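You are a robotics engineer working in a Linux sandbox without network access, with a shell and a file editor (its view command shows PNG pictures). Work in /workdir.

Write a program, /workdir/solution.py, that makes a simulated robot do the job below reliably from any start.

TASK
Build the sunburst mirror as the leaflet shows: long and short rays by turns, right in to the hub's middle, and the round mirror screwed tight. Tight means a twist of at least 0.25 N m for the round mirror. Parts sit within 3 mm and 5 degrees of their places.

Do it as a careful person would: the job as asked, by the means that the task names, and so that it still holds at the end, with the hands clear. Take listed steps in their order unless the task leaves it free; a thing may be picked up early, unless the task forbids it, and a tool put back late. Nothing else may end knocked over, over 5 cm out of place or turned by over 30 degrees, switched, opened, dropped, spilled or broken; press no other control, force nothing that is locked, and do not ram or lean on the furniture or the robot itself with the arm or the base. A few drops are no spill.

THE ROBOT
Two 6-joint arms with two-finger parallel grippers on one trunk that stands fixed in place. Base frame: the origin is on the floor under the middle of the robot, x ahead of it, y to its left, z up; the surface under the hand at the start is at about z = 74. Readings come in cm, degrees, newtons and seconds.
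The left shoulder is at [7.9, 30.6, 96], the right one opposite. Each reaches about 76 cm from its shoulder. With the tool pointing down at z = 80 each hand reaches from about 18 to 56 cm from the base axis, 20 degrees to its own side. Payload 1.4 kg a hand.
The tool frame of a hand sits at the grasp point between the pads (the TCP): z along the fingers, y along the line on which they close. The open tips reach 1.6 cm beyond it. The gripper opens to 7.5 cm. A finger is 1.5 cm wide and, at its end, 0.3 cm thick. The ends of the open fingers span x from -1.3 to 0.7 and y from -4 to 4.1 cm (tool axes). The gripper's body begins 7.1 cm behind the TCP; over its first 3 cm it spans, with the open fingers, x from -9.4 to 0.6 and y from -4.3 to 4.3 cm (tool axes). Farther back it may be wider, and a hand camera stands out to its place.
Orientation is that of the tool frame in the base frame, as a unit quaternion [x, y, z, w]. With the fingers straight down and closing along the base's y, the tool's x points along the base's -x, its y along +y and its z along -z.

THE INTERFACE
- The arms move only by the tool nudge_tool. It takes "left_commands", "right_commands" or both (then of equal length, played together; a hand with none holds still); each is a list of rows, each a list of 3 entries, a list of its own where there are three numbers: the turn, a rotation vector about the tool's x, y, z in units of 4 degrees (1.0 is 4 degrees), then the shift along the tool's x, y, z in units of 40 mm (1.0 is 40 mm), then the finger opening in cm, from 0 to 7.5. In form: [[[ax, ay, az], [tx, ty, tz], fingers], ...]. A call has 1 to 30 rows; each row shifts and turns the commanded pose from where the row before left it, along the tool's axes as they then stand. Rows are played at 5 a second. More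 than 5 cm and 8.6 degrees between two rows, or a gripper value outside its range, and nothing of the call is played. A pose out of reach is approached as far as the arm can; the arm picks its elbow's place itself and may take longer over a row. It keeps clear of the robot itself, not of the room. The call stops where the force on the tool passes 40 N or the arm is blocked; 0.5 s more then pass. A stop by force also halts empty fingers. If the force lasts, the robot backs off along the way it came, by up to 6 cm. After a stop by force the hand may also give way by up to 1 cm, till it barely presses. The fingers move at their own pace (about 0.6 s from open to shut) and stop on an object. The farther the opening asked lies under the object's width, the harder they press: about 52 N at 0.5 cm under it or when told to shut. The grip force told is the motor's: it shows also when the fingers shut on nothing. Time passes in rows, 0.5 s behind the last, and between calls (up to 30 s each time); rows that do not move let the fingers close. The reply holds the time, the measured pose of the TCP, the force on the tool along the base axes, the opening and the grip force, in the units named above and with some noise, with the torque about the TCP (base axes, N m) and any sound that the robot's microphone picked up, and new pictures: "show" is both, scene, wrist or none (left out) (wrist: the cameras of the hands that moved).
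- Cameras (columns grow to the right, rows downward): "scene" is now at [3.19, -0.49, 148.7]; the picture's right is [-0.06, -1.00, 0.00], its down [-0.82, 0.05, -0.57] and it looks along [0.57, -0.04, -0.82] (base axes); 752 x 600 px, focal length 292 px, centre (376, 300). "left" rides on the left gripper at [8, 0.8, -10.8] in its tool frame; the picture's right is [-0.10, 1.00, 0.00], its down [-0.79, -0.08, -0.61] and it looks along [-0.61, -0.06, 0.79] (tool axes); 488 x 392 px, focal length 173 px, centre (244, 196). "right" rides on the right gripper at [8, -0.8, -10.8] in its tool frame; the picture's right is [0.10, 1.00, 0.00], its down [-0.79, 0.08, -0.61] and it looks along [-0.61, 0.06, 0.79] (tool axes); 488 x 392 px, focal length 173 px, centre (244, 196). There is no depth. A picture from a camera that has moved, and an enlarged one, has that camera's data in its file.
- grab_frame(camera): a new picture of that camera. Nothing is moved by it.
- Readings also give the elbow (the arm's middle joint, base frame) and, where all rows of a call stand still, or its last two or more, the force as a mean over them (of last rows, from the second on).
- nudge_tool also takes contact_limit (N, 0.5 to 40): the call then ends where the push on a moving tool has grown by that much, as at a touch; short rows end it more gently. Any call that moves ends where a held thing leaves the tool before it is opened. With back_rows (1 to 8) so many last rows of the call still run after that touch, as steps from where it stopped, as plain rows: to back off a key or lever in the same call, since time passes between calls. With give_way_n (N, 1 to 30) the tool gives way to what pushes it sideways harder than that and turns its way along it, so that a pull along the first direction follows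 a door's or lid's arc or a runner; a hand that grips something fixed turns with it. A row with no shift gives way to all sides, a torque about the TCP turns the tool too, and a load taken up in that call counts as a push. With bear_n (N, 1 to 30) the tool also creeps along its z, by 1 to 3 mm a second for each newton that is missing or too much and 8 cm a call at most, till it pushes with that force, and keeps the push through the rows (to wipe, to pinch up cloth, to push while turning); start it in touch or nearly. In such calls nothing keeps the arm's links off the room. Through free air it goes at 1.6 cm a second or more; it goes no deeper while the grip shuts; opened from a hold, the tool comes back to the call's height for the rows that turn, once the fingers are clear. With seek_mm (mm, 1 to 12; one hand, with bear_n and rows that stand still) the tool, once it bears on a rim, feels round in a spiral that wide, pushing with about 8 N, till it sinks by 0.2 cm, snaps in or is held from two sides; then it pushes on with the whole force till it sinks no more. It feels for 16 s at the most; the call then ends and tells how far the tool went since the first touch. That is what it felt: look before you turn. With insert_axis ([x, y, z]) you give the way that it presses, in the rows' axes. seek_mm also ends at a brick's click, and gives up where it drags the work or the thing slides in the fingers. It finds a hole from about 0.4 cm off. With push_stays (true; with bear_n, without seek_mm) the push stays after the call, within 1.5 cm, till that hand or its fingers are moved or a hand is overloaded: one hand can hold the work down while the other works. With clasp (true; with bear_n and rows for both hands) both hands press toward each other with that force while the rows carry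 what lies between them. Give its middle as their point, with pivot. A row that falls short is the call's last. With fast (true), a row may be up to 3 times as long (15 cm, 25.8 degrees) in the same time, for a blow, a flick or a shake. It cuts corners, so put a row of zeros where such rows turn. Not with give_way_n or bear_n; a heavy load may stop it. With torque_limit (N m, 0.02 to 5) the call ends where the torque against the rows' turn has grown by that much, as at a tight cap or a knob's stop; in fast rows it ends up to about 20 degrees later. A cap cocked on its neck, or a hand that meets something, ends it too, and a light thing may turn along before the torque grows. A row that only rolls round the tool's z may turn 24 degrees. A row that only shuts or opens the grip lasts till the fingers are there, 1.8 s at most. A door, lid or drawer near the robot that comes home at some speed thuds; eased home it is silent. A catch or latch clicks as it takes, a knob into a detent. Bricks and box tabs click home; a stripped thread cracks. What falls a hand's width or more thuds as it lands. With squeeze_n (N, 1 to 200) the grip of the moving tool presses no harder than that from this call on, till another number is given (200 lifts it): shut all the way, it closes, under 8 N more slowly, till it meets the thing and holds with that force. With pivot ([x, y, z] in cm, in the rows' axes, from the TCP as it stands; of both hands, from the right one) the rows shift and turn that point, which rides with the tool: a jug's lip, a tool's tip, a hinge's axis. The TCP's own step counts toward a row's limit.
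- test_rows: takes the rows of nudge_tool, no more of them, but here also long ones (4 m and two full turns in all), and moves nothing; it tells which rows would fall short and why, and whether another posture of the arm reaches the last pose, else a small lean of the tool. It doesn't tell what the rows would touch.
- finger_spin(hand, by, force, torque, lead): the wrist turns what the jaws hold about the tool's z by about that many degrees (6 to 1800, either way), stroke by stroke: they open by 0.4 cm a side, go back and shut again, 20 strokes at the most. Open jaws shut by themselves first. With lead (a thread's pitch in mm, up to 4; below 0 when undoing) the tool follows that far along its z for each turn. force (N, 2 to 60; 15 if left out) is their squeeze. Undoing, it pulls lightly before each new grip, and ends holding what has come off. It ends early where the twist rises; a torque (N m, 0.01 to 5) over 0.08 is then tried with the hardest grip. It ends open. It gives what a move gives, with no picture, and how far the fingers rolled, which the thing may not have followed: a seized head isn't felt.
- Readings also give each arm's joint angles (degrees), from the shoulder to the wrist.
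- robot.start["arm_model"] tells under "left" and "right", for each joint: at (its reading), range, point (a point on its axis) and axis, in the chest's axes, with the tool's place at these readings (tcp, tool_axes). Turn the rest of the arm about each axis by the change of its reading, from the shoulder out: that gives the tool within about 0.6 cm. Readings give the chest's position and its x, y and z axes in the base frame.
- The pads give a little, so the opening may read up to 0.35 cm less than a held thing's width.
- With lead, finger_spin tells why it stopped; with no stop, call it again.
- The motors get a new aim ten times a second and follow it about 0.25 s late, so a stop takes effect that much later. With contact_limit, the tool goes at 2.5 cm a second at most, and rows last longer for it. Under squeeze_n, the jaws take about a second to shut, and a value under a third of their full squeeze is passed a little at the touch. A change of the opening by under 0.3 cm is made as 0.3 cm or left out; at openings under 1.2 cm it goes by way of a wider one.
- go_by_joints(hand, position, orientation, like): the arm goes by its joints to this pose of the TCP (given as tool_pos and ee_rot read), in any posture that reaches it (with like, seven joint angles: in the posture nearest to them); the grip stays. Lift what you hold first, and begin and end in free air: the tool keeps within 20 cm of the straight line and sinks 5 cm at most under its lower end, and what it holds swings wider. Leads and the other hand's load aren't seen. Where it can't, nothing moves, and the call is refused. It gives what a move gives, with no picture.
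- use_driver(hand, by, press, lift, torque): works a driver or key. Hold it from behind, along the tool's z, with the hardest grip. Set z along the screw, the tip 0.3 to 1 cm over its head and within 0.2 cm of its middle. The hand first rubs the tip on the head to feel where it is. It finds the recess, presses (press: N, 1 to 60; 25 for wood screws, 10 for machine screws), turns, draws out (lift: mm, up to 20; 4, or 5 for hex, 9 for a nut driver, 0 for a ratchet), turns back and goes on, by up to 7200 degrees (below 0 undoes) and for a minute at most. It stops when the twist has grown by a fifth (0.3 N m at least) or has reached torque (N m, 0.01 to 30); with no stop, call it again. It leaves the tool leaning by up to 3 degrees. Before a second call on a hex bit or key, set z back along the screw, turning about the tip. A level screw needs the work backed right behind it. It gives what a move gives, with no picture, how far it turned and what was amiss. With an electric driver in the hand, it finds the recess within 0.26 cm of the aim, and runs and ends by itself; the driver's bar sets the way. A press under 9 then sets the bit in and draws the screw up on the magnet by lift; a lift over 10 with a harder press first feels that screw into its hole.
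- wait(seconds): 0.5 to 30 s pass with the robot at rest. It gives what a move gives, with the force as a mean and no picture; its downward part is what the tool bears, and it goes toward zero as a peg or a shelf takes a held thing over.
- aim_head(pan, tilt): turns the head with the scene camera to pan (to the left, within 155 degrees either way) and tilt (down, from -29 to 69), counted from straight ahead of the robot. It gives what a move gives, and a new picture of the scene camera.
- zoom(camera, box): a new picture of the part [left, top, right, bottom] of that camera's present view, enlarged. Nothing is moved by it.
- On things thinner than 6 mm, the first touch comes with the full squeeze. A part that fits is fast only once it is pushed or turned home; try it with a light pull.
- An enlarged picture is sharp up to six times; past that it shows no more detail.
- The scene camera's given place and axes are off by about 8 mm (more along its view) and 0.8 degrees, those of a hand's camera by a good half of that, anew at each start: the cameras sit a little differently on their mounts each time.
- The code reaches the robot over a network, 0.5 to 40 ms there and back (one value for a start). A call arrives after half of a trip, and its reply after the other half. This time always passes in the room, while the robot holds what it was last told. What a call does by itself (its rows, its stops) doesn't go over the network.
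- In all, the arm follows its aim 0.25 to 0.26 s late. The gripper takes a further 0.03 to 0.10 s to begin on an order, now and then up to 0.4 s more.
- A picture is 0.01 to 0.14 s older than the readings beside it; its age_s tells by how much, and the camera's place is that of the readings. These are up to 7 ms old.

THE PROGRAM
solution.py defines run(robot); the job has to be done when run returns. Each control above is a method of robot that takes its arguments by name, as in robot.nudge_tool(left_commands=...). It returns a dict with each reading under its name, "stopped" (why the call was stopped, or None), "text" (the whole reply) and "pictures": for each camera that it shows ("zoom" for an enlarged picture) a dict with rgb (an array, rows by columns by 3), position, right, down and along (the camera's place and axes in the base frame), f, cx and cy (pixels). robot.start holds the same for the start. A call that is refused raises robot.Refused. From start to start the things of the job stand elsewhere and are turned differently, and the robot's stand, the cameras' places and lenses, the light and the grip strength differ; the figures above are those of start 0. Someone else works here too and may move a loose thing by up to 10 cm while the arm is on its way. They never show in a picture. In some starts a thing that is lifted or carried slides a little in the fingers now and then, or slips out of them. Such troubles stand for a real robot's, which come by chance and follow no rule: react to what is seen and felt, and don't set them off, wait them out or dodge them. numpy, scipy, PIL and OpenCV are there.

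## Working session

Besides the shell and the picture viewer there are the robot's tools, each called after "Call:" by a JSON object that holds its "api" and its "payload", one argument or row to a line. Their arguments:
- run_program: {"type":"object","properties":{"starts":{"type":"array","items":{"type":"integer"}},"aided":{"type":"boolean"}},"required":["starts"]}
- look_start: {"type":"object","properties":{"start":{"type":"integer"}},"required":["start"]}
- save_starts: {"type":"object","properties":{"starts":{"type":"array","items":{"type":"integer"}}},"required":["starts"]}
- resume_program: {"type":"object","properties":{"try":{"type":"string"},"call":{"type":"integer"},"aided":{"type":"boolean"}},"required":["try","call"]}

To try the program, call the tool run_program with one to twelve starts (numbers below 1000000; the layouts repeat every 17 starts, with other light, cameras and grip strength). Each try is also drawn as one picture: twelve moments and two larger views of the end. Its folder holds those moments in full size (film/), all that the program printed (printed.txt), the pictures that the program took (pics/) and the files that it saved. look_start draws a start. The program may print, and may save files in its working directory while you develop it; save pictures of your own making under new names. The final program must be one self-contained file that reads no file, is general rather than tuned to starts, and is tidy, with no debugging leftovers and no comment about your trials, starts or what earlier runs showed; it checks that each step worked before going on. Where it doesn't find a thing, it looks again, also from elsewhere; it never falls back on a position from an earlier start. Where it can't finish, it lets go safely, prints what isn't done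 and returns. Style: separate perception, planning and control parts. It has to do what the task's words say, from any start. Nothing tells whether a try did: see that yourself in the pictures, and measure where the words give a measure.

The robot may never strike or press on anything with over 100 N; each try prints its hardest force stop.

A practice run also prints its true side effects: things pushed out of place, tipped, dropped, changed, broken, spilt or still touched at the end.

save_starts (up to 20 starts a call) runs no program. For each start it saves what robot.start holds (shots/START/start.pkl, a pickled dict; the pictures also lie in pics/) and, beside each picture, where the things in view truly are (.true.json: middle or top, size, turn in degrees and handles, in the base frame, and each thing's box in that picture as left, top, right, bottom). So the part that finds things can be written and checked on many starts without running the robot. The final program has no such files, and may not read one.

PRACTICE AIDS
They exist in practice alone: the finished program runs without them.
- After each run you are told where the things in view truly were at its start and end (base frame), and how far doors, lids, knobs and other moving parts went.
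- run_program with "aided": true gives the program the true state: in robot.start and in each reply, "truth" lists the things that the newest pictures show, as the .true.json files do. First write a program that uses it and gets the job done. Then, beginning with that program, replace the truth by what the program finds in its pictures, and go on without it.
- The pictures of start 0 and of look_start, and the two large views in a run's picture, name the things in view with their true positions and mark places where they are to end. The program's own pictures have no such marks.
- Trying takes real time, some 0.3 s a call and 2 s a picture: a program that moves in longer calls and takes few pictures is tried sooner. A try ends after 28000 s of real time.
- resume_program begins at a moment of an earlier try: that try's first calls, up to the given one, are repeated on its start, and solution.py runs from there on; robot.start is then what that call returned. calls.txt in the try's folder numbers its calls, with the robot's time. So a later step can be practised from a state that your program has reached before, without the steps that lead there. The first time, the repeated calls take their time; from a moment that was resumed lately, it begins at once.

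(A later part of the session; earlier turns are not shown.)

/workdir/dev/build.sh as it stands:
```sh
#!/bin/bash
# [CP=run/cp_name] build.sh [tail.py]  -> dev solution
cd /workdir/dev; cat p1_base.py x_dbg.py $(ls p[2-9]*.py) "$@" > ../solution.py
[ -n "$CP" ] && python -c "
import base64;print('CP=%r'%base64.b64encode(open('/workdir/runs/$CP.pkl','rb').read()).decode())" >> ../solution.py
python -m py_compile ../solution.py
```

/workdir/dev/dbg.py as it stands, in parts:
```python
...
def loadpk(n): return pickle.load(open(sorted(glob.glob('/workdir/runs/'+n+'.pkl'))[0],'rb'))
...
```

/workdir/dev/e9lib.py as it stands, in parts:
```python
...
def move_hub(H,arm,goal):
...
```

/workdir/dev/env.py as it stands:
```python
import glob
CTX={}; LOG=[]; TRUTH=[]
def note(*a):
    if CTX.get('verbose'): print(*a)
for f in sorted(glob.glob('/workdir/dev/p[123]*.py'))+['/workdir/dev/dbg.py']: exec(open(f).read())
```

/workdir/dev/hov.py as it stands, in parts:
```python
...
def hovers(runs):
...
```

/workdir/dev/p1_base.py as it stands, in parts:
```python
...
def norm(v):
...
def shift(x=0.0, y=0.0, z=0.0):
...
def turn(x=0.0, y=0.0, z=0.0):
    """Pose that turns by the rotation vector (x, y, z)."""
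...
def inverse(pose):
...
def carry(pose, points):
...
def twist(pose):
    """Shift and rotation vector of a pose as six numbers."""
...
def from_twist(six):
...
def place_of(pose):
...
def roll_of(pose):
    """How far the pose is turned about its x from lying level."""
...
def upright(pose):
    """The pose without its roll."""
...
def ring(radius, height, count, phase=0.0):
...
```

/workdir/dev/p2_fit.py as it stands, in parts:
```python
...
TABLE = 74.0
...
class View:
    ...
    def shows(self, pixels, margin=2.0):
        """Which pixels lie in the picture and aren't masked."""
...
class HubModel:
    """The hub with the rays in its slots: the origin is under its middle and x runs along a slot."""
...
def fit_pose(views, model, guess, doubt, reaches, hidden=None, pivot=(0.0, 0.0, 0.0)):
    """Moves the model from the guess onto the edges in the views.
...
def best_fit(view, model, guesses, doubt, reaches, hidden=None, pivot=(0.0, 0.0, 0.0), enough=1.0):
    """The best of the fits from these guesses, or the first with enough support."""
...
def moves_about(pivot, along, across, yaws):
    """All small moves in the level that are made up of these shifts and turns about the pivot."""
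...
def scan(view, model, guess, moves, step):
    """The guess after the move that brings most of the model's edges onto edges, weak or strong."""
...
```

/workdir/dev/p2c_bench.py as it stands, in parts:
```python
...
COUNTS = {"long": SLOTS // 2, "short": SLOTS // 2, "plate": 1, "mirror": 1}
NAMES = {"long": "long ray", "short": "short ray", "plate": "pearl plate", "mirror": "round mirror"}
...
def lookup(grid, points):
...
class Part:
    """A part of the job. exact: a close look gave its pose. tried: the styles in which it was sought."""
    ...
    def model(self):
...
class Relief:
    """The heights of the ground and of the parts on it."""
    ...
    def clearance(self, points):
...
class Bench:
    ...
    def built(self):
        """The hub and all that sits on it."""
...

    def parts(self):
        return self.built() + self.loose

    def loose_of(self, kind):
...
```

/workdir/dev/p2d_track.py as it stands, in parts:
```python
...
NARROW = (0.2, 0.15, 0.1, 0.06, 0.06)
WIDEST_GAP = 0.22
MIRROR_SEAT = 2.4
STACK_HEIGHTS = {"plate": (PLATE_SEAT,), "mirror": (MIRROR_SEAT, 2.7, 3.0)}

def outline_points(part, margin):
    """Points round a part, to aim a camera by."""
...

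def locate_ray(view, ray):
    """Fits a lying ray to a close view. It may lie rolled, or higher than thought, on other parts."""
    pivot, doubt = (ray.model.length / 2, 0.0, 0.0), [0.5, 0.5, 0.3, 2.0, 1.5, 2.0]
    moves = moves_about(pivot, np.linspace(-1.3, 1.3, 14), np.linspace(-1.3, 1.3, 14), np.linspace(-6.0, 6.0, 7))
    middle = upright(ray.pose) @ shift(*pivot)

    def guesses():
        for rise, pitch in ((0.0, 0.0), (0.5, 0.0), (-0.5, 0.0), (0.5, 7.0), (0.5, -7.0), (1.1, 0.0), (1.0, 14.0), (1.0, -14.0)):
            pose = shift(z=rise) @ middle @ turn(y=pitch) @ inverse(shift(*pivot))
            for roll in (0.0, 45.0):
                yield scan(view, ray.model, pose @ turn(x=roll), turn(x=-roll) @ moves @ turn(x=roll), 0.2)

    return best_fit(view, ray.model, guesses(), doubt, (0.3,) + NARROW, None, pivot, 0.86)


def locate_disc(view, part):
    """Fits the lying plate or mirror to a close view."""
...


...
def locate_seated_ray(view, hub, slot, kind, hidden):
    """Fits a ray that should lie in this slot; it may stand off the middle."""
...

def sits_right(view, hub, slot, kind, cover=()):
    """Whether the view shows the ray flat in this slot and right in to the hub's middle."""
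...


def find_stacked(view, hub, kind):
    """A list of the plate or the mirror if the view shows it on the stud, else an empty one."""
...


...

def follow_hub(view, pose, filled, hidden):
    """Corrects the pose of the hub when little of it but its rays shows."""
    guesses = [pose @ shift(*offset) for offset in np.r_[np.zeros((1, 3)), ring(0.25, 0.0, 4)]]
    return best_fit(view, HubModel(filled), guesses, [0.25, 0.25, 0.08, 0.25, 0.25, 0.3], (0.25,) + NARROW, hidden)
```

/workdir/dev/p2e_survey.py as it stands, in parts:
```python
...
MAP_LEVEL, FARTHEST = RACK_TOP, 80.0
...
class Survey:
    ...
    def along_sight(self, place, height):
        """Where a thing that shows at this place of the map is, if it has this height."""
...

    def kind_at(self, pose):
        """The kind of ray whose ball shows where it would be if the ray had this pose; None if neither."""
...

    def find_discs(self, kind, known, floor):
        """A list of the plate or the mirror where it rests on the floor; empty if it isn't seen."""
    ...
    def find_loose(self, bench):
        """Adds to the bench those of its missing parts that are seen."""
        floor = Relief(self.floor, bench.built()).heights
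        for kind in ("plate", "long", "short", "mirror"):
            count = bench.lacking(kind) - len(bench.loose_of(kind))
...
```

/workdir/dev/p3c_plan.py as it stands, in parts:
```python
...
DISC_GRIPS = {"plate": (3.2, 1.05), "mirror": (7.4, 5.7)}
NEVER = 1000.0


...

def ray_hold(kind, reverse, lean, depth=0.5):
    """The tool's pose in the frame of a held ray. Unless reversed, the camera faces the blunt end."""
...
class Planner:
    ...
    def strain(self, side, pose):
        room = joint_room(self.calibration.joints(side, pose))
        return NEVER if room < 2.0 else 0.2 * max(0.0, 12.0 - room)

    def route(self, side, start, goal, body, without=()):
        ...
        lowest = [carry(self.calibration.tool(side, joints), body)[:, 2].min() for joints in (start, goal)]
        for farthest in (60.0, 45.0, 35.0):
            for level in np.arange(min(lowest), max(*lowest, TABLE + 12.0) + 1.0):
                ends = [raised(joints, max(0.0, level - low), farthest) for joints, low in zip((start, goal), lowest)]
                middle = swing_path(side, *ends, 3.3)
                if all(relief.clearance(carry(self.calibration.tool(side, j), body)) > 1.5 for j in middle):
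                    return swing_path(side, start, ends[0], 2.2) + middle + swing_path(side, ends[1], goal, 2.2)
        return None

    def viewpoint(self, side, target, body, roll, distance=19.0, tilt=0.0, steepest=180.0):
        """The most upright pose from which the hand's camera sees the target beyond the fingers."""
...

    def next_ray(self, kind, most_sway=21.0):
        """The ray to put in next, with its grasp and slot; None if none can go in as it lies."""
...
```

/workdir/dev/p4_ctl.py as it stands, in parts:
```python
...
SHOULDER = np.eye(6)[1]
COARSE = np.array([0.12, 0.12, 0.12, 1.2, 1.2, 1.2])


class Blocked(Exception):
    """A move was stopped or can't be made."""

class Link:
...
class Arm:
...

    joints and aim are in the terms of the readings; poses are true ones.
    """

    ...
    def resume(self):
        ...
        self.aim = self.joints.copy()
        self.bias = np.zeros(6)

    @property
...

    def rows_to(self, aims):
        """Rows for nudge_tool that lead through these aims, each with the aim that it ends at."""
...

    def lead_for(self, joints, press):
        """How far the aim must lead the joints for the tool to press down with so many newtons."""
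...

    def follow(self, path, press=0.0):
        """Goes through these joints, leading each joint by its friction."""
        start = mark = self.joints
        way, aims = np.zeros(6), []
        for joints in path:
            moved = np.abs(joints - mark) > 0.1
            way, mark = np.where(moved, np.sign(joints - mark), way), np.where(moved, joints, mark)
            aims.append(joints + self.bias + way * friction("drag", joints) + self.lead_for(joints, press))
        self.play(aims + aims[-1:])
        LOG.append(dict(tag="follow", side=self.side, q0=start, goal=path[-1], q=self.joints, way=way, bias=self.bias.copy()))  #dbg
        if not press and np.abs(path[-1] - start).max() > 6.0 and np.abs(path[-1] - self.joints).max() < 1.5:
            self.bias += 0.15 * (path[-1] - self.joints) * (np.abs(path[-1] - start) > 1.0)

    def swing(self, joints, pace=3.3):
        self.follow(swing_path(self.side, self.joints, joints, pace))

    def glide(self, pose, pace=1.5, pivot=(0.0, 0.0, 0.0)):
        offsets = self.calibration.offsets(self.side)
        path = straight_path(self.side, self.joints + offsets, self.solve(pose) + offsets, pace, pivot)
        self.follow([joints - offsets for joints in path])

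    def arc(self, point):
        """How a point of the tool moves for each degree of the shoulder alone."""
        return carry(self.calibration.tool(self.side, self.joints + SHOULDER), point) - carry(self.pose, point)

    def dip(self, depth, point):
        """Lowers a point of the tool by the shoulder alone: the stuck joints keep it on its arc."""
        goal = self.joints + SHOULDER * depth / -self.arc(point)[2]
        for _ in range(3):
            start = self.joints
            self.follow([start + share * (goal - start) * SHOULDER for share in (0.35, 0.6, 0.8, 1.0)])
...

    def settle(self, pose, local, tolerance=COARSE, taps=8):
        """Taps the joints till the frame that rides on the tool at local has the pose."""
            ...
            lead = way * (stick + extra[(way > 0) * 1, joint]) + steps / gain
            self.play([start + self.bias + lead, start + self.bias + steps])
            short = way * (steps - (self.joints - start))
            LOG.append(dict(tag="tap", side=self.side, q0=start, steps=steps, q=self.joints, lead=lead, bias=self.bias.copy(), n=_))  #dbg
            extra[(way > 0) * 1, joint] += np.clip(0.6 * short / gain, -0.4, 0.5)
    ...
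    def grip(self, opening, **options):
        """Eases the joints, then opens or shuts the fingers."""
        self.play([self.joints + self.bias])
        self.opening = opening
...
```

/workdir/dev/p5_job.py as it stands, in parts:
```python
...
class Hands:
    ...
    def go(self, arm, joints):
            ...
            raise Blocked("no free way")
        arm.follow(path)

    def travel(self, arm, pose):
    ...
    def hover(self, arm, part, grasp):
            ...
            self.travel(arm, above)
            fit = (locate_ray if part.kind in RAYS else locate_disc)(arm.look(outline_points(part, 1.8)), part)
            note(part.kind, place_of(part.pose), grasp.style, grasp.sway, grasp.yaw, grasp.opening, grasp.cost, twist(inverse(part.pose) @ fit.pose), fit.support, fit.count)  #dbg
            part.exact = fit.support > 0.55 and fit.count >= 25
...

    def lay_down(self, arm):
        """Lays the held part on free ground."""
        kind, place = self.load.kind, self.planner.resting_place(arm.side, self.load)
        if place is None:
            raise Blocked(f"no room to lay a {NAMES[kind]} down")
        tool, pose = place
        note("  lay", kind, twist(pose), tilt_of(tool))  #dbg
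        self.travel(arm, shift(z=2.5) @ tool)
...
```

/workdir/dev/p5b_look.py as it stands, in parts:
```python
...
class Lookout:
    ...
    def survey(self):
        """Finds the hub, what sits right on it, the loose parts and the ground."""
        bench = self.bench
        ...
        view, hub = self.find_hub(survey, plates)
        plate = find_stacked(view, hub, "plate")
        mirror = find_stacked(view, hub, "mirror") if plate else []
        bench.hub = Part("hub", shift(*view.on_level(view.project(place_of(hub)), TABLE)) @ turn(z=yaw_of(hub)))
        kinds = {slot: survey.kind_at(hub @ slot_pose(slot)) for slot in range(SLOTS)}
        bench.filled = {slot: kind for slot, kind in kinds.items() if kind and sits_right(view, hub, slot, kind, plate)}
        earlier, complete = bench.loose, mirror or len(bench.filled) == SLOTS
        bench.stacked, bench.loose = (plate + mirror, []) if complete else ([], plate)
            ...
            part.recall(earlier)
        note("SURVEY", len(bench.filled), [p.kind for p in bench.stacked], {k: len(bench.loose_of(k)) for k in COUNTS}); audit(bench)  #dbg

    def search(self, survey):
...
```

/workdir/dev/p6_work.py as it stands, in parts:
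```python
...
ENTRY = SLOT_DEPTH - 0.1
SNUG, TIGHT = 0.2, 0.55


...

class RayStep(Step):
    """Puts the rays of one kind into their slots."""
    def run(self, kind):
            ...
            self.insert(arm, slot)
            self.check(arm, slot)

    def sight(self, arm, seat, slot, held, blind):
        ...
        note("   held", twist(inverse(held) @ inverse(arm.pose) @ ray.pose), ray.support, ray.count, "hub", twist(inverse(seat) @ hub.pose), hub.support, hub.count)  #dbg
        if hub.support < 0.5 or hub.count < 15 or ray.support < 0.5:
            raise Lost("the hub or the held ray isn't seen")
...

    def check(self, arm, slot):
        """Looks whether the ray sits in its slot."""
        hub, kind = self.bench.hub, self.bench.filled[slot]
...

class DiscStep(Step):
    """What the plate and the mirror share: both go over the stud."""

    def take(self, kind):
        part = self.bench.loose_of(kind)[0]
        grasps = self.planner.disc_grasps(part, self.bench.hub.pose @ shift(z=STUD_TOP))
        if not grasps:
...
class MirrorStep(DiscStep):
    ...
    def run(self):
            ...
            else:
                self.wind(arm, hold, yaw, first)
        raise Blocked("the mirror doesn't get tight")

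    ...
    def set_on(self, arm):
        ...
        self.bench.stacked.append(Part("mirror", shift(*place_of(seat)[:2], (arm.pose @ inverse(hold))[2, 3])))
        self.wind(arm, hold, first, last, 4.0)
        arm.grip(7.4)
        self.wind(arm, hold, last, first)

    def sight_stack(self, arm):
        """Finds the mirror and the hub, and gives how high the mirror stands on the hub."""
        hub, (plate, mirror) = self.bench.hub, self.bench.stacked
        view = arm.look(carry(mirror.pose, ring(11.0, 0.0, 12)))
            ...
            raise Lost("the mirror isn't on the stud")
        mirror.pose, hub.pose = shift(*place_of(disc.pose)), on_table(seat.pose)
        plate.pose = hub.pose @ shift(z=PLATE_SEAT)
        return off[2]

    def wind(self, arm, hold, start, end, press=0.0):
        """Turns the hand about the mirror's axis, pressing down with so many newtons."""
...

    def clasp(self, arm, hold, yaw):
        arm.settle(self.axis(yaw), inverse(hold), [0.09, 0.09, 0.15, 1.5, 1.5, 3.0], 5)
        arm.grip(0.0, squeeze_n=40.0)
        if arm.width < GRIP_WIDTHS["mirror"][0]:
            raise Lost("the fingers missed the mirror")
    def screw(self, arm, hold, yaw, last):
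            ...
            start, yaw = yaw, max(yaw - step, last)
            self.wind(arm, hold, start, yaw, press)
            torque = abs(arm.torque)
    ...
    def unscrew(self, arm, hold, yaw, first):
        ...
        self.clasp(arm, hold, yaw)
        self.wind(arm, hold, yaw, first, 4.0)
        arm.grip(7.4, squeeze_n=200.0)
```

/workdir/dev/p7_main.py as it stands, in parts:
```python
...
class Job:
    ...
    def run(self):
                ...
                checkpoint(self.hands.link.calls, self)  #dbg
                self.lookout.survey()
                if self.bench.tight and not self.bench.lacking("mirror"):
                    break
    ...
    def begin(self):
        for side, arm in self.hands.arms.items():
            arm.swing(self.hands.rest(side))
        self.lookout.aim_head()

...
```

```bash
cd /workdir/dev; sed -n '703,712p' ../runs/031_start0/calls.txt | tr '\n' ';'; cat > t37.py <<'E'
exec(open('/workdir/dev/env.py').read()); exec(open('/workdir/dev/p4_ctl.py').read())
L=loadpk('031_start0/log')
S=[(i,e) for i,e in enumerate(L) if e['tag']=='settle' and len(np.atleast_1d(e['tol']))==6 and abs(e['tol'][0]-0.09)<1e-6 and e['tol'][5]==3.0]
for i,e in S: print(i,e['n'],e['err'],np.round(L[i-1]['q']))
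E
python t37.py; sed -n '425,428p;509,540p' ../runs/031_start0/notes.txt | grep -v "seat\|scores\|disc\|stacked\|TRUE" | cut -c1-200
```

```text
703 1025.5 s nudge_tool;704 1026.4 s nudge_tool;705 1027.3 s nudge_tool;706 1028.2 s nudge_tool;707 1029.2 s nudge_tool;708 1029.9 s nudge_tool;709 1032.8 s nudge_tool;710 1033.5 s nudge_tool;711 1034.4 s nudge_tool;712 1036.1 s nudge_tool;387 2 [ 0.   -0.01 -0.06  1.15  0.33  0.74] [-47.  50.  75.  58.  16. -94.]
403 2 [ 0.02  0.06 -0.07  0.76  0.47  0.13] [-48.  50.  76.  57.  16. -94.]
422 4 [ 0.01 -0.04  0.02  1.22  0.38  0.46] [-48.  51.  75.  58.  16. -94.]
441 4 [-0.07 -0.3   0.34  1.69  0.51  0.45] [-48.  52.  72.  60.  16. -94.]
460 4 [-0.04 -0.38  0.52  1.74  0.24  1.02] [-48.  53.  70.  61.  16. -94.]
467 2 [-0.01  0.   -0.09  1.31  0.31  0.69] [-48.  52.  73.  58.  16. -94.]
486 4 [-0.09 -0.78  0.49  3.03  0.06  0.37] [-48.  56.  65.  65.  16. -94.]
496 4 [ 0.   -0.55  0.54  2.03  0.29  0.4 ] [-48.  54.  68.  62.  16. -94.]
506 4 [ 0.07 -0.58  0.69  3.    0.24  0.02] [-47.  55.  66.  64.  16. -93.]
516 4 [ 0.23 -0.58  0.36  2.    0.46  0.3 ] [-47.  54.  68.  62.  16. -93.]
535 4 [ 0.06 -0.47  0.21  1.77 -0.16  0.09] [-47.  55.  67.  62.  17. -93.]
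[652 951s v183]   stroke [0.07 0.11 0.11 0.04 0.08 0.09 0.1  0.05 0.03 0.1  0.02 0.07] [-3.0, 2.9, 6.5] [ 0.26 -0.05  0.18  0.61  0.5  -0.26]
[656 959s v184]    see [-0.02 -0.03  2.73 -0.56  0.26] 0.98 hub [ 36.84  -2.52  73.83   0.56  -0.26 -10.53] 0.93
[675 984s v184]   stroke [0.05 0.05 0.08 0.08 0.05 0.06 0.07 0.1  0.08 0.05 0.06 0.09] [-1.8, 3.0, 8.1] [ 0.16  0.04  0.07  0.19  0.19 -0.51]
[679 992s v185]    see [ 0.01 -0.04  2.65 -0.53  0.17] 1.00 hub [ 36.87  -2.55  73.86   0.53  -0.17 -10.59] 0.93
[805 1168s v213]   hub under plate [ 37.52  -2.89  73.9    0.62  -0.42 -10.7 ] 0.84 913
[805 1168s v213] SURVEY 13 ['plate', 'mirror'] {'long': 0, 'short': 1, 'plate': 0, 'mirror': 0}
[808 1178s v214]    see [ 0.09 -0.02  2.52 -0.22  0.39] 0.97 hub [ 37.35  -2.87  73.81   0.22  -0.39 -10.99] 0.92
[810 1180s v215]    see [ 0.08 -0.03  2.55 -0.25  0.21] 0.97 hub [ 37.33  -2.83  73.8    0.25  -0.21 -11.03] 0.89
[829 1205s v215]   stroke [0.08 0.05 0.07 0.07 0.08 0.06 0.09 0.05 0.07 0.07 0.03 0.04] [-4.3, 5.0, 11.3] [ 0.02  0.43 -0.74 -0.08  0.07  0.17]
[833 1213s v216]    see [ 0.12  0.01  2.38 -0.13  0.12] 0.98 hub [ 37.78  -2.95  73.91   0.13  -0.12 -13.95] 0.95
[855 1241s v216]   stroke [0.06 0.11 0.08 0.03 0.08 0.12 0.17 0.28 0.3  0.33 0.37 0.38 0.45 0.52 0.62] [-3.0, 1.4, 17.4] [-0.2   0.33 -0.21 -0.07 -0.53 -3.1 ]
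[858 1243s v217]    see [ 0.02 -0.03  2.35  0.01 -0.71] 0.97 hub [ 38.28  -3.28  73.85  -0.01   0.71 -14.87] 0.93
[861 1253s v217] checkpoint 861
[866 1253s v222]   hub under plate [ 38.32  -3.21  73.97   0.59  -0.75 -14.54] 0.80 804
```

```bash
cd /workdir/dev; cat > t37.py <<'E'
exec(open('/workdir/dev/env.py').read()); exec(open('/workdir/dev/p4_ctl.py').read())
L=loadpk('031_start0/log')
for i in list(range(478,487))+list(range(488,497)):
    e=L[i]
    if e['tag']=='follow': print(i,'F goal',e['goal'],'q-goal',e['q']-e['goal'],'way',e['way'],'bias',e['bias'])
    elif e['tag']=='tap': print(i,'T steps',e['steps'],'got',e['q']-e['q0'],'lead',e['lead'])
    else: print(i,e['err'])
E
python t37.py
```

```text
478 F goal [-47.36  49.09  78.1   50.71 -13.13  82.74] q-goal [ 0.07  0.78 -1.61  1.38  1.34  0.03] way [ 0.  1. -1.  1. -1.  1.] bias [ 0.11 -0.21  0.07 -0.29  0.01 -0.05]
479 F goal [-47.36  50.27  75.87  55.52 -13.28  97.29] q-goal [ 0.16  0.81 -1.72  1.28  0.97  0.  ] way [ 0.  1. -1.  1. -1.  1.] bias [ 0.11 -0.21  0.07 -0.29  0.01 -0.05]
480 F goal [-47.9   50.34  75.72  55.83  16.59 -93.61] q-goal [ 0.2   0.99 -2.42  1.45  0.02  0.21] way [-1.  1. -1.  1.  1. -1.] bias [ 0.11 -0.21  0.07 -0.29  0.01 -0.05]
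481 T steps [ 0.    0.33  0.    0.48 -0.28  0.  ] got [ 0.21  1.26 -1.4   1.12 -0.33 -0.13] lead [ 0.    2.76  0.    1.69 -1.4   0.  ]
482 T steps [-0.19 -0.15  0.    0.68  0.    0.  ] got [-0.    0.01 -1.36  1.59 -0.02  0.04] lead [-0.95 -2.4   0.    1.76  0.    0.  ]
483 T steps [-0.18  0.53  0.    0.4   0.    0.  ] got [-0.    1.45 -1.82  1.41  0.04 -0.02] lead [-1.16  2.79  0.    0.68  0.    0.  ]
484 T steps [-0.19  0.    0.    0.7   0.    0.  ] got [-0.02  0.13 -2.3   2.01 -0.07  0.  ] lead [-1.4   0.    0.    1.01  0.    0.  ]
485 T steps [-0.15  0.66  0.7   0.    0.   -0.34] got [-0.16  1.46 -1.73  1.2   0.   -0.2 ] lead [-1.54  2.69  2.46  0.    0.   -1.73]
486 [-0.09 -0.78  0.49  3.03  0.06  0.37]
488 F goal [73.7  11.86 86.93 81.22  0.   -1.3 ] q-goal [-0.71 -0.19 -0.22  0.49  0.04 -0.59] way [ 1. -1.  1.  1. -1.  1.] bias [ 0.11 -0.21  0.07 -0.29  0.01 -0.05]
489 F goal [-47.6   48.26  72.47  61.09  16.6  -93.31] q-goal [ 0.51  1.06 -2.58  0.91 -0.07  0.5 ] way [-1.  1. -1. -1.  1. -1.] bias [ 0.22 -0.18  0.1  -0.37 -0.    0.04]
490 F goal [-47.8   50.86  74.93  56.08  16.59 -93.52] q-goal [ 0.48  0.41 -1.31  0.32 -0.16  0.55] way [-1.  1.  1. -1.  0. -1.] bias [ 0.22 -0.18  0.1  -0.37 -0.    0.04]
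491 T steps [-0.43  0.28  0.    0.7   0.    0.  ] got [-0.17  1.13 -1.33  1.39  0.07 -0.03] lead [-1.46  2.65  0.    2.22  0.    0.  ]
492 T steps [-0.29 -0.12  0.    0.7   0.    0.  ] got [-0.05  0.02 -1.37  1.49  0.01  0.01] lead [-1.5  -2.35  0.    1.81  0.    0.  ]
493 T steps [-0.25  0.    0.7   0.    0.   -0.67] got [-0.19  0.03 -0.32  0.5   0.03 -0.53] lead [-1.71  0.    2.46  0.    0.   -2.72]
494 T steps [ 0.    0.69  0.    0.58 -0.18  0.  ] got [ 0.13  1.16 -1.06  1.41 -0.36  0.05] lead [ 0.    3.11  0.    1.12 -1.11  0.  ]
495 T steps [ 0.    0.    0.    0.25 -0.11 -0.24] got [ 0.06  0.1  -1.26  0.72 -0.08 -0.15] lead [ 0.    0.    0.   -0.07 -0.61 -1.67]
496 [ 0.   -0.55  0.54  2.03  0.29  0.4 ]
```

```bash
cd /workdir/dev; cp -r /workdir/dev /tmp/dev_backup_2240 2>/dev/null; python - <<'E'
import re
def sub(f,a,b,n=1):
    s=open(f).read(); assert s.count(a)>=1,(f,a); assert n==0 or s.count(a)==n,(f,a,s.count(a)); open(f,'w').write(s.replace(a,b))
f='p4_ctl.py'
sub(f,'''COARSE = np.array([0.12, 0.12, 0.12, 1.2, 1.2, 1.2])
''','''COARSE = np.array([0.12, 0.12, 0.12, 1.2, 1.2, 1.2])
REST_SCATTER = np.array([0.12, 0.25, 0.35, 0.25, 0.25, 0.2])
DRIFT_CENTRE = shift(35.0, 0.0, 85.0)
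DRIFT_SPREAD = np.diag([1.0, 1.0, 1.0, 4.0, 4.0, 4.0])
''')
sub(f,'''    joints and aim are in the terms of the readings; poses are true ones.
''','''    joints and aim are in the terms of the readings; poses are true ones. Rows only
    add to the robot's aim, so it may drift from the one kept here: doubt tells how far.
''')
sub(f,'''        self.bias = np.zeros(6)
''','''        self.doubt = 0.3 ** 2 * DRIFT_SPREAD
''')
s=open(f).read()
a=s.index('    def rows_to(self, aims):'); b=s.index('    def lead_for(')
s=s[:a]+'''    def next_rows(self, ahead):
        """Rows for one call of nudge_tool; the aims that they lead through are taken off the list."""
        rows = []
        while ahead and len(rows) < 30:
            step = twist(inverse(tool_pose(self.side, self.aim)) @ tool_pose(self.side, ahead[0]))
            if norm(step[:3]) > 4.9 or norm(step[3:]) > 8.4:
                ahead.insert(0, (self.aim + ahead[0]) / 2)
            else:
                self.aim = ahead.pop(0)
                rows.append([(step[3:] / 4.0).tolist(), (step[:3] / 4.0).tolist(), float(self.opening)])
        return rows

    def play(self, aims, **options):
        ahead = list(aims)
        while ahead:
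            reply = self.link.call("nudge_tool", **{self.side + "_commands": self.next_rows(ahead)}, **options)
            self.joints = read_joints(self.side, reply)
            self.doubt = self.doubt + 0.012 ** 2 * DRIFT_SPREAD
            if reply["stopped"] or "out of reach" in reply["text"]:
                miss = np.abs(self.aim - self.joints).max()
                note("STOP", self.side, reply["stopped"], reply[self.side + "_force"], self.joints, self.aim - self.joints, [l for l in reply["text"].splitlines() if "reach" in l])  #dbg
                self.resume()
                if reply["stopped"] or miss > 6.0:
                    raise Blocked(reply["stopped"] or "out of reach")

'''+s[b:]
a=s.index('    def follow(self'); b=s.index('    def glide(')
s=s[:a]+'''    def follow(self, path, press=0.0):
        """Goes through these joints, leading each by its friction; gives the length of each one's last run."""
        start = self.joints  #dbg
        mark, run, aims = self.joints, np.zeros(6), []
        for joints in path:
            step = np.where(np.abs(joints - mark) > 0.1, joints - mark, 0.0)
            mark, run = mark + step, np.where(step * run < 0, 0.0, run) + step
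            aims.append(joints + np.sign(run) * friction("drag", joints) + self.lead_for(joints, press))
        self.play(aims + aims[-1:])
        LOG.append(dict(tag="follow", side=self.side, q0=start, goal=path[-1], q=self.joints, run=run, press=press))  #dbg
        return run

    def drifted(self, drift):
        """The aim after a small shift and turn in the base frame."""
        return arm_joints(self.side, DRIFT_CENTRE @ from_twist(drift) @ inverse(DRIFT_CENTRE) @ tool_pose(self.side, self.aim))

    def roam(self, path):
        """Follows a path through free air and corrects the aim by where the joints come to rest."""
        run = self.follow(path)
        slid = np.abs(run) > 1.0
        surprise = self.joints + slid * np.sign(run) * friction("drag", self.joints) - self.aim
        scatter = np.diag(np.where(slid, REST_SCATTER, 0.75 * friction("stick", self.joints)) ** 2)
        slope = slopes(self.drifted, np.zeros(6))[1]
        if surprise @ np.linalg.solve(slope @ self.doubt @ slope.T + scatter, surprise) > 25.0:
            self.doubt = self.doubt + 0.1 ** 2 * DRIFT_SPREAD
        gain = self.doubt @ slope.T @ np.linalg.inv(slope @ self.doubt @ slope.T + scatter)
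        LOG.append(dict(tag="roam", side=self.side, q=self.joints, run=run, surprise=surprise, fix=gain @ surprise, call=self.link.calls))  #dbg
        self.aim, self.doubt = self.drifted(gain @ surprise), self.doubt - gain @ slope @ self.doubt

'''+s[b:]
a=s.index('        goal = self.joints + SHOULDER * depth'); b=s.index('    def settle(')
s=s[:a]+'''        goal, lead = self.joints[1] + depth / -self.arc(point)[2], friction("stick", self.joints)[1]
        for _ in range(3):
            start = self.joints
            self.play([start + SHOULDER * (lead + share * (goal - start[1])) for share in (0.1, 0.4, 0.7, 1.0, 1.0)])
            LOG.append(dict(tag="dip", side=self.side, q0=start, goal=goal, q=self.joints, lead=lead))  #dbg
            if goal - self.joints[1] < 0.25:
                break
            lead += min(goal - self.joints[1], 0.5)

'''+s[b:]
s=s.replace("self.play([start + self.bias + lead, start + self.bias + steps])","self.play([start + lead, start + steps])").replace(", bias=self.bias.copy(), n=_",", n=_").replace("self.play([self.joints + self.bias])","self.play([self.joints])")
open(f,'w').write(s)

# planner: the robot's own body
f='p3c_plan.py'
sub(f,'''NEVER = 1000.0
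''','''HAND_BALLS = np.array([[x, y * sense, z, radius] for sense in (1, -1) for x, y, z, radius in (
    (0.2, 4.0, -1.0, 1.9), (-0.2, 5.4, -5.6, 2.2), (-7.6, 3.8, -6.4, 3.8), (8.4, 0.0, -12.5, 2.6), (-4.3, 0.0, -17.0, 4.4))])
NEVER = 1000.0
''')
sub(f,'''def ray_hold(''','''def trunk_gap(side, joints):
    """How far the hand stays from the platform and the posts that the arms stand on."""
    x, y, z = carry(tool_pose(side, joints), HAND_BALLS[:, :3]).T
    platform = np.linalg.norm(np.maximum([x - 15.0, np.abs(y) - 43.0, np.abs(z - 82.65) - 2.95], 0.0), axis=0)
    post = np.linalg.norm(np.maximum([np.hypot(x - 6.0, np.abs(y) - 30.0) - 3.9, z - 101.7], 0.0), axis=0)
    return float((np.minimum(platform, post) - HAND_BALLS[:, 3]).min())


def ray_hold(''')
sub(f,'''        room = joint_room(self.calibration.joints(side, pose))
        return NEVER if room < 2.0 else 0.2 * max(0.0, 12.0 - room)
''','''        """A cost for how near the pose brings the arm to its joints' limits or to the trunk."""
        joints = self.calibration.joints(side, pose)
        room = joint_room(joints)
        gap = trunk_gap(side, joints) if room >= 2.0 and place_of(pose)[0] < 40.0 else 3.0
        return NEVER if room < 2.0 or gap < 0.9 else 0.2 * max(0.0, 12.0 - room) + 2.0 * max(0.0, 2.5 - gap)
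''')
sub(f,'''                middle = swing_path(side, *ends, 3.3)
                if all(relief.clearance(carry(self.calibration.tool(side, j), body)) > 1.5 for j in middle):
                    return swing_path(side, start, ends[0], 2.2) + middle + swing_path(side, ends[1], goal, 2.2)
        return None
''','''                middle = swing_path(side, *ends, 3.3)
                if all(relief.clearance(carry(self.calibration.tool(side, j), body)) > 1.5 and trunk_gap(side, j) > least
                       for j in middle):
                    return swing_path(side, start, ends[0], 2.2) + middle + swing_path(side, ends[1], goal, 2.2)
        return None
''')
sub(f,'''        for farthest in (60.0, 45.0, 35.0):
''','''        least = min(2.0, trunk_gap(side, start), trunk_gap(side, goal)) - 0.1
        for farthest in (60.0, 45.0, 35.0):
''')
sub(f,"max(*lowest, TABLE + 12.0) + 1.0","max(*lowest, TABLE + 16.0) + 1.0")
sub('p5_job.py',"        arm.follow(path)\n","        arm.roam(path)\n")
sub('p7_main.py',"            arm.swing(self.hands.rest(side))\n","            arm.roam(swing_path(side, arm.joints, self.hands.rest(side), 3.3))\n")
E
grep -n "bias\|\.swing(" p*.py
```

```text
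(no output)
```

```bash
cd /workdir/dev; cat > ed.py <<'E'
def sub(f,a,b,n=1):
    s=open(f).read(); assert s.count(a)>=1,(f,a); assert n==0 or s.count(a)==n,(f,a,s.count(a)); open(f,'w').write(s.replace(a,b))
def span(f,a,b,new):
    s=open(f).read(); i=s.index(a); j=s.index(b,i) if b else len(s); open(f,'w').write(s[:i]+new+s[j:])
E
python - <<'E'
from ed import *
f='p2d_track.py'
sub(f,'''STACK_HEIGHTS =''','''ODD_LIES = ((0.0, 0.0, 0.0), (0.5, 0.0, 0.06), (-0.5, 0.0, 0.06), (1.1, 0.0, 0.08),
            (0.5, 7.0, 0.12), (0.5, -7.0, 0.12), (1.0, 14.0, 0.12), (1.0, -14.0, 0.12))
STACK_HEIGHTS =''')
span(f,'def locate_ray(','def locate_disc(','''def locate_ray(view, ray):
    """Fits a lying ray to a close view. It may lie rolled or on other parts, but an odd lie must fit clearly better."""
    pivot, doubt = (ray.model.length / 2, 0.0, 0.0), [0.5, 0.5, 0.3, 2.0, 0.5, 2.0]
    moves = moves_about(pivot, np.linspace(-1.3, 1.3, 14), np.linspace(-1.3, 1.3, 14), np.linspace(-6.0, 6.0, 7))
    middle, best = upright(ray.pose) @ shift(*pivot), (-1.0, None)
    for (rise, pitch, oddness), roll in itertools.product(ODD_LIES, (0.0, 45.0)):
        if best[0] > 0.9 - oddness:
            break
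        pose = shift(z=rise) @ middle @ turn(y=pitch) @ inverse(shift(*pivot)) @ turn(x=roll)
        pose = scan(view, ray.model, pose, turn(x=-roll) @ moves @ turn(x=roll), 0.2)
        fit = fit_pose([view], ray.model, pose, doubt, (0.3,) + NARROW, None, pivot)
        best = max(best, (fit.support * min(fit.count / 25.0, 1.0) - oddness, fit), key=lambda option: option[0])
    return best[1]


''')
span(f,'def follow_hub(',None,'''def follow_hub(view, pose, filled, hidden):
    """Corrects the pose of the hub when little of it but its rays shows."""
    offsets = np.r_[np.zeros((1, 3)), ring(0.25, 0.0, 4)]
    for more in (ring(0.6, 0.0, 8), ring(1.0, 0.0, 12), None):
        guesses = [pose @ shift(*offset) for offset in offsets]
        fit = best_fit(view, HubModel(filled), guesses, [0.25, 0.25, 0.08, 0.25, 0.25, 0.3], (0.25,) + NARROW, hidden)
        if fit.support > 0.75 or more is None:
            return fit
        offsets = np.r_[[carry(inverse(pose), place_of(fit.pose))], more]


''')
E
cat > t38.py <<'E'
__name__='x'; exec(open('/workdir/dev/hov.py').read())
import time,sys
R=[]
for name,v,ray,t,tw,sup in hovers(sys.argv[1:]):
    t0=time.time(); f=locate_ray(v,ray); pv=(ray.model.length/2,0,0)
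    p0=-math.degrees(math.asin(ray.pose[2,0])); p=-math.degrees(math.asin(f.pose[2,0])); dz=carry(f.pose,pv)[2]-t['centre'][2]
    R.append((f.support,dz,p-p0,time.time()-t0))
    if f.support<.75 or abs(dz)>.35 or abs(p-p0)>1.2: print(name,ray.kind,t['centre'],t['tilt'],'sup %.2f dz %.2f p0 %.1f p %.1f roll %.0f'%(f.support,dz,p0,p,roll_of(f.pose)))
R=np.array(R); print(len(R),np.percentile(R,[5,50,95],axis=0))
E
python t38.py 031_start0 031_start1 031_start3
```

```text
start0:94 long [53.7, 21.5, 76.0] 0 sup 1.00 dz -0.25 p0 -3.0 p -1.8 roll -0
start1:115 short [35.1, -21.6, 76.0] 0 sup 0.84 dz -0.42 p0 -0.0 p -0.1 roll -0
start1:152 short [52.9, -22.3, 76.0] 0 sup 0.84 dz -0.44 p0 -5.0 p -4.9 roll 0
start1:176 long [53.3, 3.2, 75.2] 0 sup 0.92 dz 0.04 p0 7.4 p 0.2 roll -0
start1:190 short [47.2, -31.4, 75.8] 5 sup 0.82 dz -0.35 p0 -4.7 p -5.0 roll -1
start1:200 long [53.3, 3.3, 75.2] 0 sup 0.68 dz 0.14 p0 8.3 p 8.6 roll -1
start1:228 short [49.9, 6.2, 75.2] 0 sup 0.80 dz 0.51 p0 14.3 p 14.2 roll -2
start1:234 short [43.6, 9.5, 75.2] 0 sup 0.78 dz 0.81 p0 12.6 p 12.5 roll -2
start1:240 long [47.7, 10.1, 75.2] 0 sup 0.91 dz 0.17 p0 8.5 p 1.5 roll -1
start1:250 long [50.5, -5.7, 75.2] 0 sup 0.82 dz 1.12 p0 8.3 p 7.8 roll 1
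start1:255 long [47.8, 9.9, 75.2] 0 sup 0.84 dz 0.57 p0 7.1 p 7.2 roll -1
start1:269 short [50.9, -1.3, 75.2] 0 sup 0.70 dz 0.98 p0 12.5 p 12.5 roll 4
start1:275 short [50.9, -1.3, 75.2] 0 sup 0.67 dz 0.62 p0 12.5 p 12.5 roll -3
start1:293 short [28.2, 14.2, 75.0] 90 sup 0.85 dz -0.40 p0 -5.8 p -5.8 roll 0
start1:315 short [45.8, -6.5, 75.2] 0 sup 0.67 dz -0.06 p0 12.9 p 12.9 roll 2
start1:321 short [45.8, -6.5, 75.2] 0 sup 0.67 dz -0.23 p0 13.3 p 13.2 roll -2
start1:322 short [45.8, -6.5, 75.2] 0 sup 0.80 dz -0.90 p0 13.1 p 13.0 roll -1
start1:328 short [47.1, -31.1, 75.8] 5 sup 0.84 dz -0.36 p0 -4.6 p -4.8 roll -1
start1:338 long [47.4, 9.9, 75.2] 0 sup 0.70 dz 0.70 p0 7.5 p 7.4 roll -2
start1:368 long [26.9, 14.8, 74.9] 3 sup 0.71 dz -0.04 p0 -2.6 p -3.3 roll -2
start1:378 long [42.1, -8.8, 75.2] 0 sup 0.79 dz 0.28 p0 7.3 p 0.6 roll 2
start1:389 long [50.0, -5.4, 75.2] 0 sup 0.85 dz 0.78 p0 8.2 p 7.7 roll 5
start1:395 long [41.4, -9.0, 75.2] 0 sup 0.84 dz 1.01 p0 7.3 p 6.9 roll 4
start1:405 short [50.1, -1.4, 75.2] 0 sup 0.73 dz 0.48 p0 13.0 p 13.0 roll 3
start3:30 short [48.4, -6.3, 75.0] 5 sup 0.82 dz -0.41 p0 -5.2 p -5.1 roll 0
start3:134 short [44.0, -27.8, 75.8] 5 sup 0.74 dz -0.38 p0 -5.0 p -4.9 roll -0
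start3:158 short [31.6, -16.4, 76.0] 0 sup 0.27 dz 0.55 p0 -0.0 p -0.0 roll 1
start3:164 short [40.1, -23.2, 75.8] 5 sup 0.75 dz -0.42 p0 -4.6 p -4.6 roll -0
start3:169 short [44.6, -28.0, 75.8] 5 sup 0.81 dz -0.38 p0 -4.8 p -5.0 roll 1
start3:175 short [53.4, -16.4, 76.0] 0 sup 0.86 dz -0.56 p0 -4.7 p -4.6 roll -0
start3:185 short [39.0, -0.8, 75.5] 48 sup 0.79 dz -0.77 p0 13.1 p 10.1 roll 46
start3:186 short [39.0, -0.8, 75.5] 48 sup 0.79 dz -0.57 p0 12.0 p 11.4 roll 46
80 [[ 0.68 -0.45 -0.9   0.02]
 [ 0.84 -0.1  -0.07  0.12]
 [ 1.    0.79  0.23  0.45]]
```

```bash
cd /workdir/dev; python - <<'E'
from ed import *
f='p2d_track.py'
sub(f,"WIDEST_GAP = 0.22\n","")
span(f,'def sits_right(','def find_stacked(','''def gap_in_slot(view, hub, slot, kind, cover):
    """How far the ray stands off the hub's middle; None if the view doesn't show it lying flat in this slot."""
    pose, hidden = hub @ slot_pose(slot), shadows_of(cover)
    if not view.shows(view.project(carry(pose, np.r_[RAYS[kind].ball + ring(BALL, 0.0, 6), [[0.0, 0.0, BAR_HALF]]]))).all():
        return None
    fit = locate_seated_ray(view, hub, slot, kind, hidden)
    off = twist(inverse(pose) @ fit.pose)
    note("    seat", slot, kind, "%.0f" % yaw_of(pose), off, fit.support, fit.count)  #dbg
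    return off[0] if fit.support > 0.55 and off[0] > -0.3 and abs(off[1]) < 0.18 and abs(off[5]) < 3.0 else None


''')
f='p2e_survey.py'
span(f,'    def kind_at(','    def find_discs(','''    def amiss(self, hub, filled):
        """The filled slots whose ray's ball doesn't show in its place, if the hub has this pose."""
        def share(slot, kind):
            ball = self.along_sight(carry(hub @ slot_pose(slot), RAYS[kind].ball), MAP_LEVEL)
            return lookup(self.teal if kind == "short" else self.silver, ball + ring(0.5, 0.0, 6)).mean()

        return [slot for slot, kind in filled.items() if share(slot, kind) < 0.4]

''')
sub(f,'''        floor = Relief(self.floor, bench.built()).heights
''','''        floor = np.maximum(Relief(self.floor, bench.built()[1:]).heights,
                           np.minimum(Relief(self.floor, [bench.hub]).heights, TABLE + SLOT_FLOOR))
''')
f='p5b_look.py'
sub(f,'"""Finds the hub, what sits right on it, the loose parts and the ground."""','"""Finds the hub, the loose parts and the ground; gives the filled slots that don\'t look so."""')
sub(f,'''        plate = find_stacked(view, hub, "plate")
''','''        hub = min((hub @ turn(z=steps * SLOT_STEP) for steps in sorted(range(-7, 7), key=abs)),
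                  key=lambda pose: len(survey.amiss(pose, bench.filled)))
        plate = find_stacked(view, hub, "plate")
''')
sub(f,'''        kinds = {slot: survey.kind_at(hub @ slot_pose(slot)) for slot in range(SLOTS)}
        bench.filled = {slot: kind for slot, kind in kinds.items() if kind and sits_right(view, hub, slot, kind, plate)}
''','')
sub(f,'''{k: len(bench.loose_of(k)) for k in COUNTS}); audit(bench)  #dbg
''','''{k: len(bench.loose_of(k)) for k in COUNTS}, "amiss", survey.amiss(hub, bench.filled)); audit(bench)  #dbg
        return survey.amiss(hub, bench.filled)
''')
f='p3c_plan.py'
sub(f,'''    def next_ray(self''','''    def push_hold(self, slot):
        """The arm and the hold that suit a ray which lies in this slot; None if there are none."""
        pose, relief, hand, best = self.bench.hub.pose @ slot_pose(slot), self.relief(), hand_sweep(2.4, 2.4), (NEVER, None)
        for side, reverse, lean in itertools.product(SIDES, (False, True), LEANS):
            hold = ray_hold(self.bench.filled[slot], reverse, lean, 0.3)
            cost = self.strain(side, pose @ hold) + self.strain(side, pose @ hold @ shift(z=-3.0)) + 1.5 * reverse + (lean / 18.0) ** 2
            if cost < best[0] and relief.clearance(carry(pose @ hold, hand)) > 0.0:
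                best = (cost, (side, hold))
        return best[1]

    def next_ray(self''')
f='p6_work.py'
sub(f,"SNUG, TIGHT = 0.2, 0.55\n","WIDEST_GAP = 0.15\nSNUG, TIGHT = 0.2, 0.55\n")
sub(f,'''class RayStep(Step):''','''class CheckStep(Step):
    """Looks closely at the rays in their slots, and pushes in those that stand off the hub's middle."""

    def run(self):
        for _ in range(4):
            gaps = self.measure(list(self.bench.filled))
            wide = [slot for slot, gap in gaps.items() if gap > WIDEST_GAP]
            note("GAPS", np.array([gaps[slot] for slot in sorted(gaps)]), wide); report()  #dbg
            for slot in wide:
                self.push_in(slot, gaps[slot])
            if not wide:
                return

    def sight(self, arm, slots, blind=False):
        """A picture of the hub with the rays in these slots, and the hub's pose in it."""
        bench = self.bench
        rays = [Part(bench.filled[slot], bench.hub.pose @ slot_pose(slot)) for slot in slots]
        view = arm.look(np.concatenate([outline_points(part, 0.8) for part in [bench.hub] + rays]))
        fit = (follow_hub if blind else locate_hub)(view, bench.hub.pose, bench.filled, shadows_of(bench.stacked))
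        note("   check", twist(inverse(bench.hub.pose) @ fit.pose), fit.support, fit.count)  #dbg
        if fit.support < 0.55 or fit.count < 25:
            raise Lost("the hub isn't where it was")
        bench.move_hub(on_table(fit.pose))
        return view, fit.pose

    def measure(self, slots):
        """The gaps of the rays in these slots, seen from as many sides as that takes."""
        bench, gaps = self.bench, {}
        arm = self.hands.active
        for roll in (arm.joints[5], -100.0, 100.0, 50.0, 0.0, -50.0):
            wanted = [slot for slot in slots if gaps.get(slot) is None]
            if not wanted:
                break
            self.hands.face(arm, np.mean([place_of(bench.hub.pose @ slot_pose(slot)) for slot in wanted], 0), roll)
            view, seat = self.sight(arm, wanted)
            gaps.update({slot: gap_in_slot(view, seat, slot, bench.filled[slot], bench.stacked) for slot in wanted})
        if None in gaps.values():
            bench.filled = {slot: kind for slot, kind in bench.filled.items() if gaps.get(slot, 0.0) is not None}
            raise Lost("a ray isn't in its slot")
        return gaps

    def push_in(self, slot, gap):
        choice = self.planner.push_hold(slot)
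        if choice is None:
            return
        side, hold = choice
        arm, place = self.hands.take_arm(side), slot_pose(slot) @ shift(gap)
        arm.opening, local = 2.4, shift(*PINCH) @ turn(*twist(inverse(hold))[3:])
        self.hands.travel(arm, self.bench.hub.pose @ place @ hold @ shift(z=-3.0))
        pose = self.sight(arm, [slot], hold[0, 0] > 0)[1] @ place @ hold
        arm.glide(pose, 0.8)
        arm.settle(pose @ local, local, [0.15, 0.04, 0.15, 1.5, 1.5, 0.8])
        arm.grip(0.0)
        before = arm.pose  #dbg
        if arm.width > GRIP_WIDTHS["long"][0]:
            arm.settle(arm.pose @ local @ shift(-gap - 0.04), local, [0.04, 0.06, 0.1, 1.5, 1.5, 0.8], 5)
        note("  PUSH", slot, gap, side, hold[0, 0] > 0, arm.width, twist(inverse(before @ local) @ arm.pose @ local))  #dbg
        self.hands.release(arm, 1.1)


class RayStep(Step):''')
sub(f,"            self.check(arm, slot)\n","            CheckStep(self.hands).measure([slot])\n            report()  #dbg\n")
span(f,'\n    def check(self, arm, slot):','\n\nclass DiscStep','')
sub(f,'''        if hub.support < 0.5 or hub.count < 15 or ray.support < 0.5:''','''        if hub.support < (0.65 if blind else 0.55) or hub.count < 15 or ray.support < 0.5:''')
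sub(f,'''        part = self.bench.loose_of(kind)[0]
''','''        CheckStep(self.hands).run()
        part = self.bench.loose_of(kind)[0]
''')
sub(f,'''        mirror.pose, hub.pose = shift(*place_of(disc.pose)), on_table(seat.pose)
        plate.pose = hub.pose @ shift(z=PLATE_SEAT)
''','''        self.bench.move_hub(on_table(seat.pose))
        mirror.pose = shift(*place_of(disc.pose))
''')
sub(f,"hub, (plate, mirror) = self.bench.hub, self.bench.stacked","hub, mirror = self.bench.hub, self.bench.stacked[-1]")
span(f,'    def wind(self','    def clasp(','''    def circle(self, arm, hold, start, end):
        """The joints on the hand's way round the mirror's axis."""
        shares = eased(math.ceil(abs(end - start) / 7.5) + 1)
        return [arm.solve(self.axis(start + share * (end - start)) @ hold) for share in shares]

''')
sub(f,"self.wind(arm, hold, yaw, first)\n","arm.roam(self.circle(arm, hold, yaw, first))\n")
sub(f,"self.wind(arm, hold, first, last, 4.0)","arm.follow(self.circle(arm, hold, first, last), 4.0)")
sub(f,"self.wind(arm, hold, last, first)","arm.roam(self.circle(arm, hold, last, first))")
sub(f,"self.wind(arm, hold, start, yaw, press)","arm.follow(self.circle(arm, hold, start, yaw), press)")
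sub(f,"self.wind(arm, hold, yaw, first, 4.0)","arm.follow(self.circle(arm, hold, yaw, first), 4.0)")
sub(f,'''        arm.grip(0.0, squeeze_n=40.0)
''','''        before = twist(inverse(self.axis(yaw) @ hold) @ arm.pose)  #dbg
        arm.grip(0.0, squeeze_n=40.0)
        note("  clasp", before, arm.width)  #dbg
''')
f='p2c_bench.py'
sub(f,'''    def parts(self):''','''    def move_hub(self, pose):
        for part in self.stacked:
            part.pose = shift(*place_of(pose) - place_of(self.hub.pose)) @ part.pose
        self.hub.pose = pose

    def parts(self):''')
f='p5_job.py'
sub(f,'''            fit = (locate_ray if part.kind in RAYS else locate_disc)(arm.look(outline_points(part, 1.8)), part)
''','''            view = arm.look(outline_points(part, 1.8))
            amend_view(view, guess=part.pose, kind=part.kind)  #dbg
            fit = (locate_ray if part.kind in RAYS else locate_disc)(view, part)
''')
sub(f,'''twist(inverse(part.pose) @ fit.pose), fit.support, fit.count)  #dbg''','''twist(inverse(part.pose) @ fit.pose), fit.support, fit.count, "pitch %.1f" % -math.degrees(math.asin(fit.pose[2, 0])), truth_near(part.kind, fit.pose))  #dbg''')
sub(f,'''        if place is None:
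            raise Blocked(f"no room to lay a {NAMES[kind]} down")
''','''        if place is None:
            self.set_down_here(arm)
            raise Blocked(f"no room to lay a {NAMES[kind]} down")
''')
sub(f,'''    def lay_down(self, arm):''','''    def set_down_here(self, arm):
        room = self.planner.relief().clearance(carry(arm.pose, self.body(arm)))
        arm.glide(shift(z=-max(room - 0.2, 0.0)) @ arm.pose, 1.0)
        self.release(arm)

    def lay_down(self, arm):''')
f='p7_main.py'
sub(f,'''                self.lookout.survey()
''','''                doubtful = self.lookout.survey()
                if doubtful:
                    CheckStep(self.hands).measure(doubtful)
''')
open('x_dbg.py','a').write('''
def amend_view(view,**k): view.rec.update(k); keep(f'v{len(VIEWS)-1:03d}',view.rec)
def truth_near(kind,pose):
    T=[t for t in TRUTH if t['name'].startswith(kind) and 'centre' in t]
    if kind not in RAYS or not T: return ''
    m=carry(pose,[RAY_LENGTH[kind]/2,0,0]); t=min(T,key=lambda t:flat_distance(t['centre'],m)); return 'true tilt %d dz %.2f'%(t['tilt'],m[2]-t['centre'][2])
''')
E
grep -n "wind(\|sits_right\|kind_at" p*.py; ./build.sh; python -m pyflakes ../solution.py 2>&1 | head
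```

```text
python3.13: No module named pyflakes
```

```bash
cd /workdir/dev; python - <<'E'
from ed import *
sub('p6_work.py',"shift(*PINCH) @ turn(*twist(inverse(hold))[3:])","inverse(hold) @ shift(4.5)")
E
./build.sh
cat > sm.py <<'E'
"""summary of runs: sm.py glob [regex]"""
import sys,glob,re,os
pat=re.compile(sys.argv[2] if len(sys.argv)>2 else r'TROUBLE|STOP|END|PUSH|Traceback')
W=int(sys.argv[3]) if len(sys.argv)>3 else 170
for d in sorted(glob.glob('/workdir/runs/'+sys.argv[1]),key=lambda d:[int(x) for x in re.findall(r'\d+',os.path.basename(d))]):
    if not os.path.exists(d+'/notes.txt'): continue
    L=open(d+'/notes.txt').read().splitlines(); print('==',os.path.basename(d),L[-1].split(']')[0]+']')
    for l in L:
        if pat.search(l): print('  ',re.sub(' +',' ',l)[:W])
E
```

```text
(no output)
```

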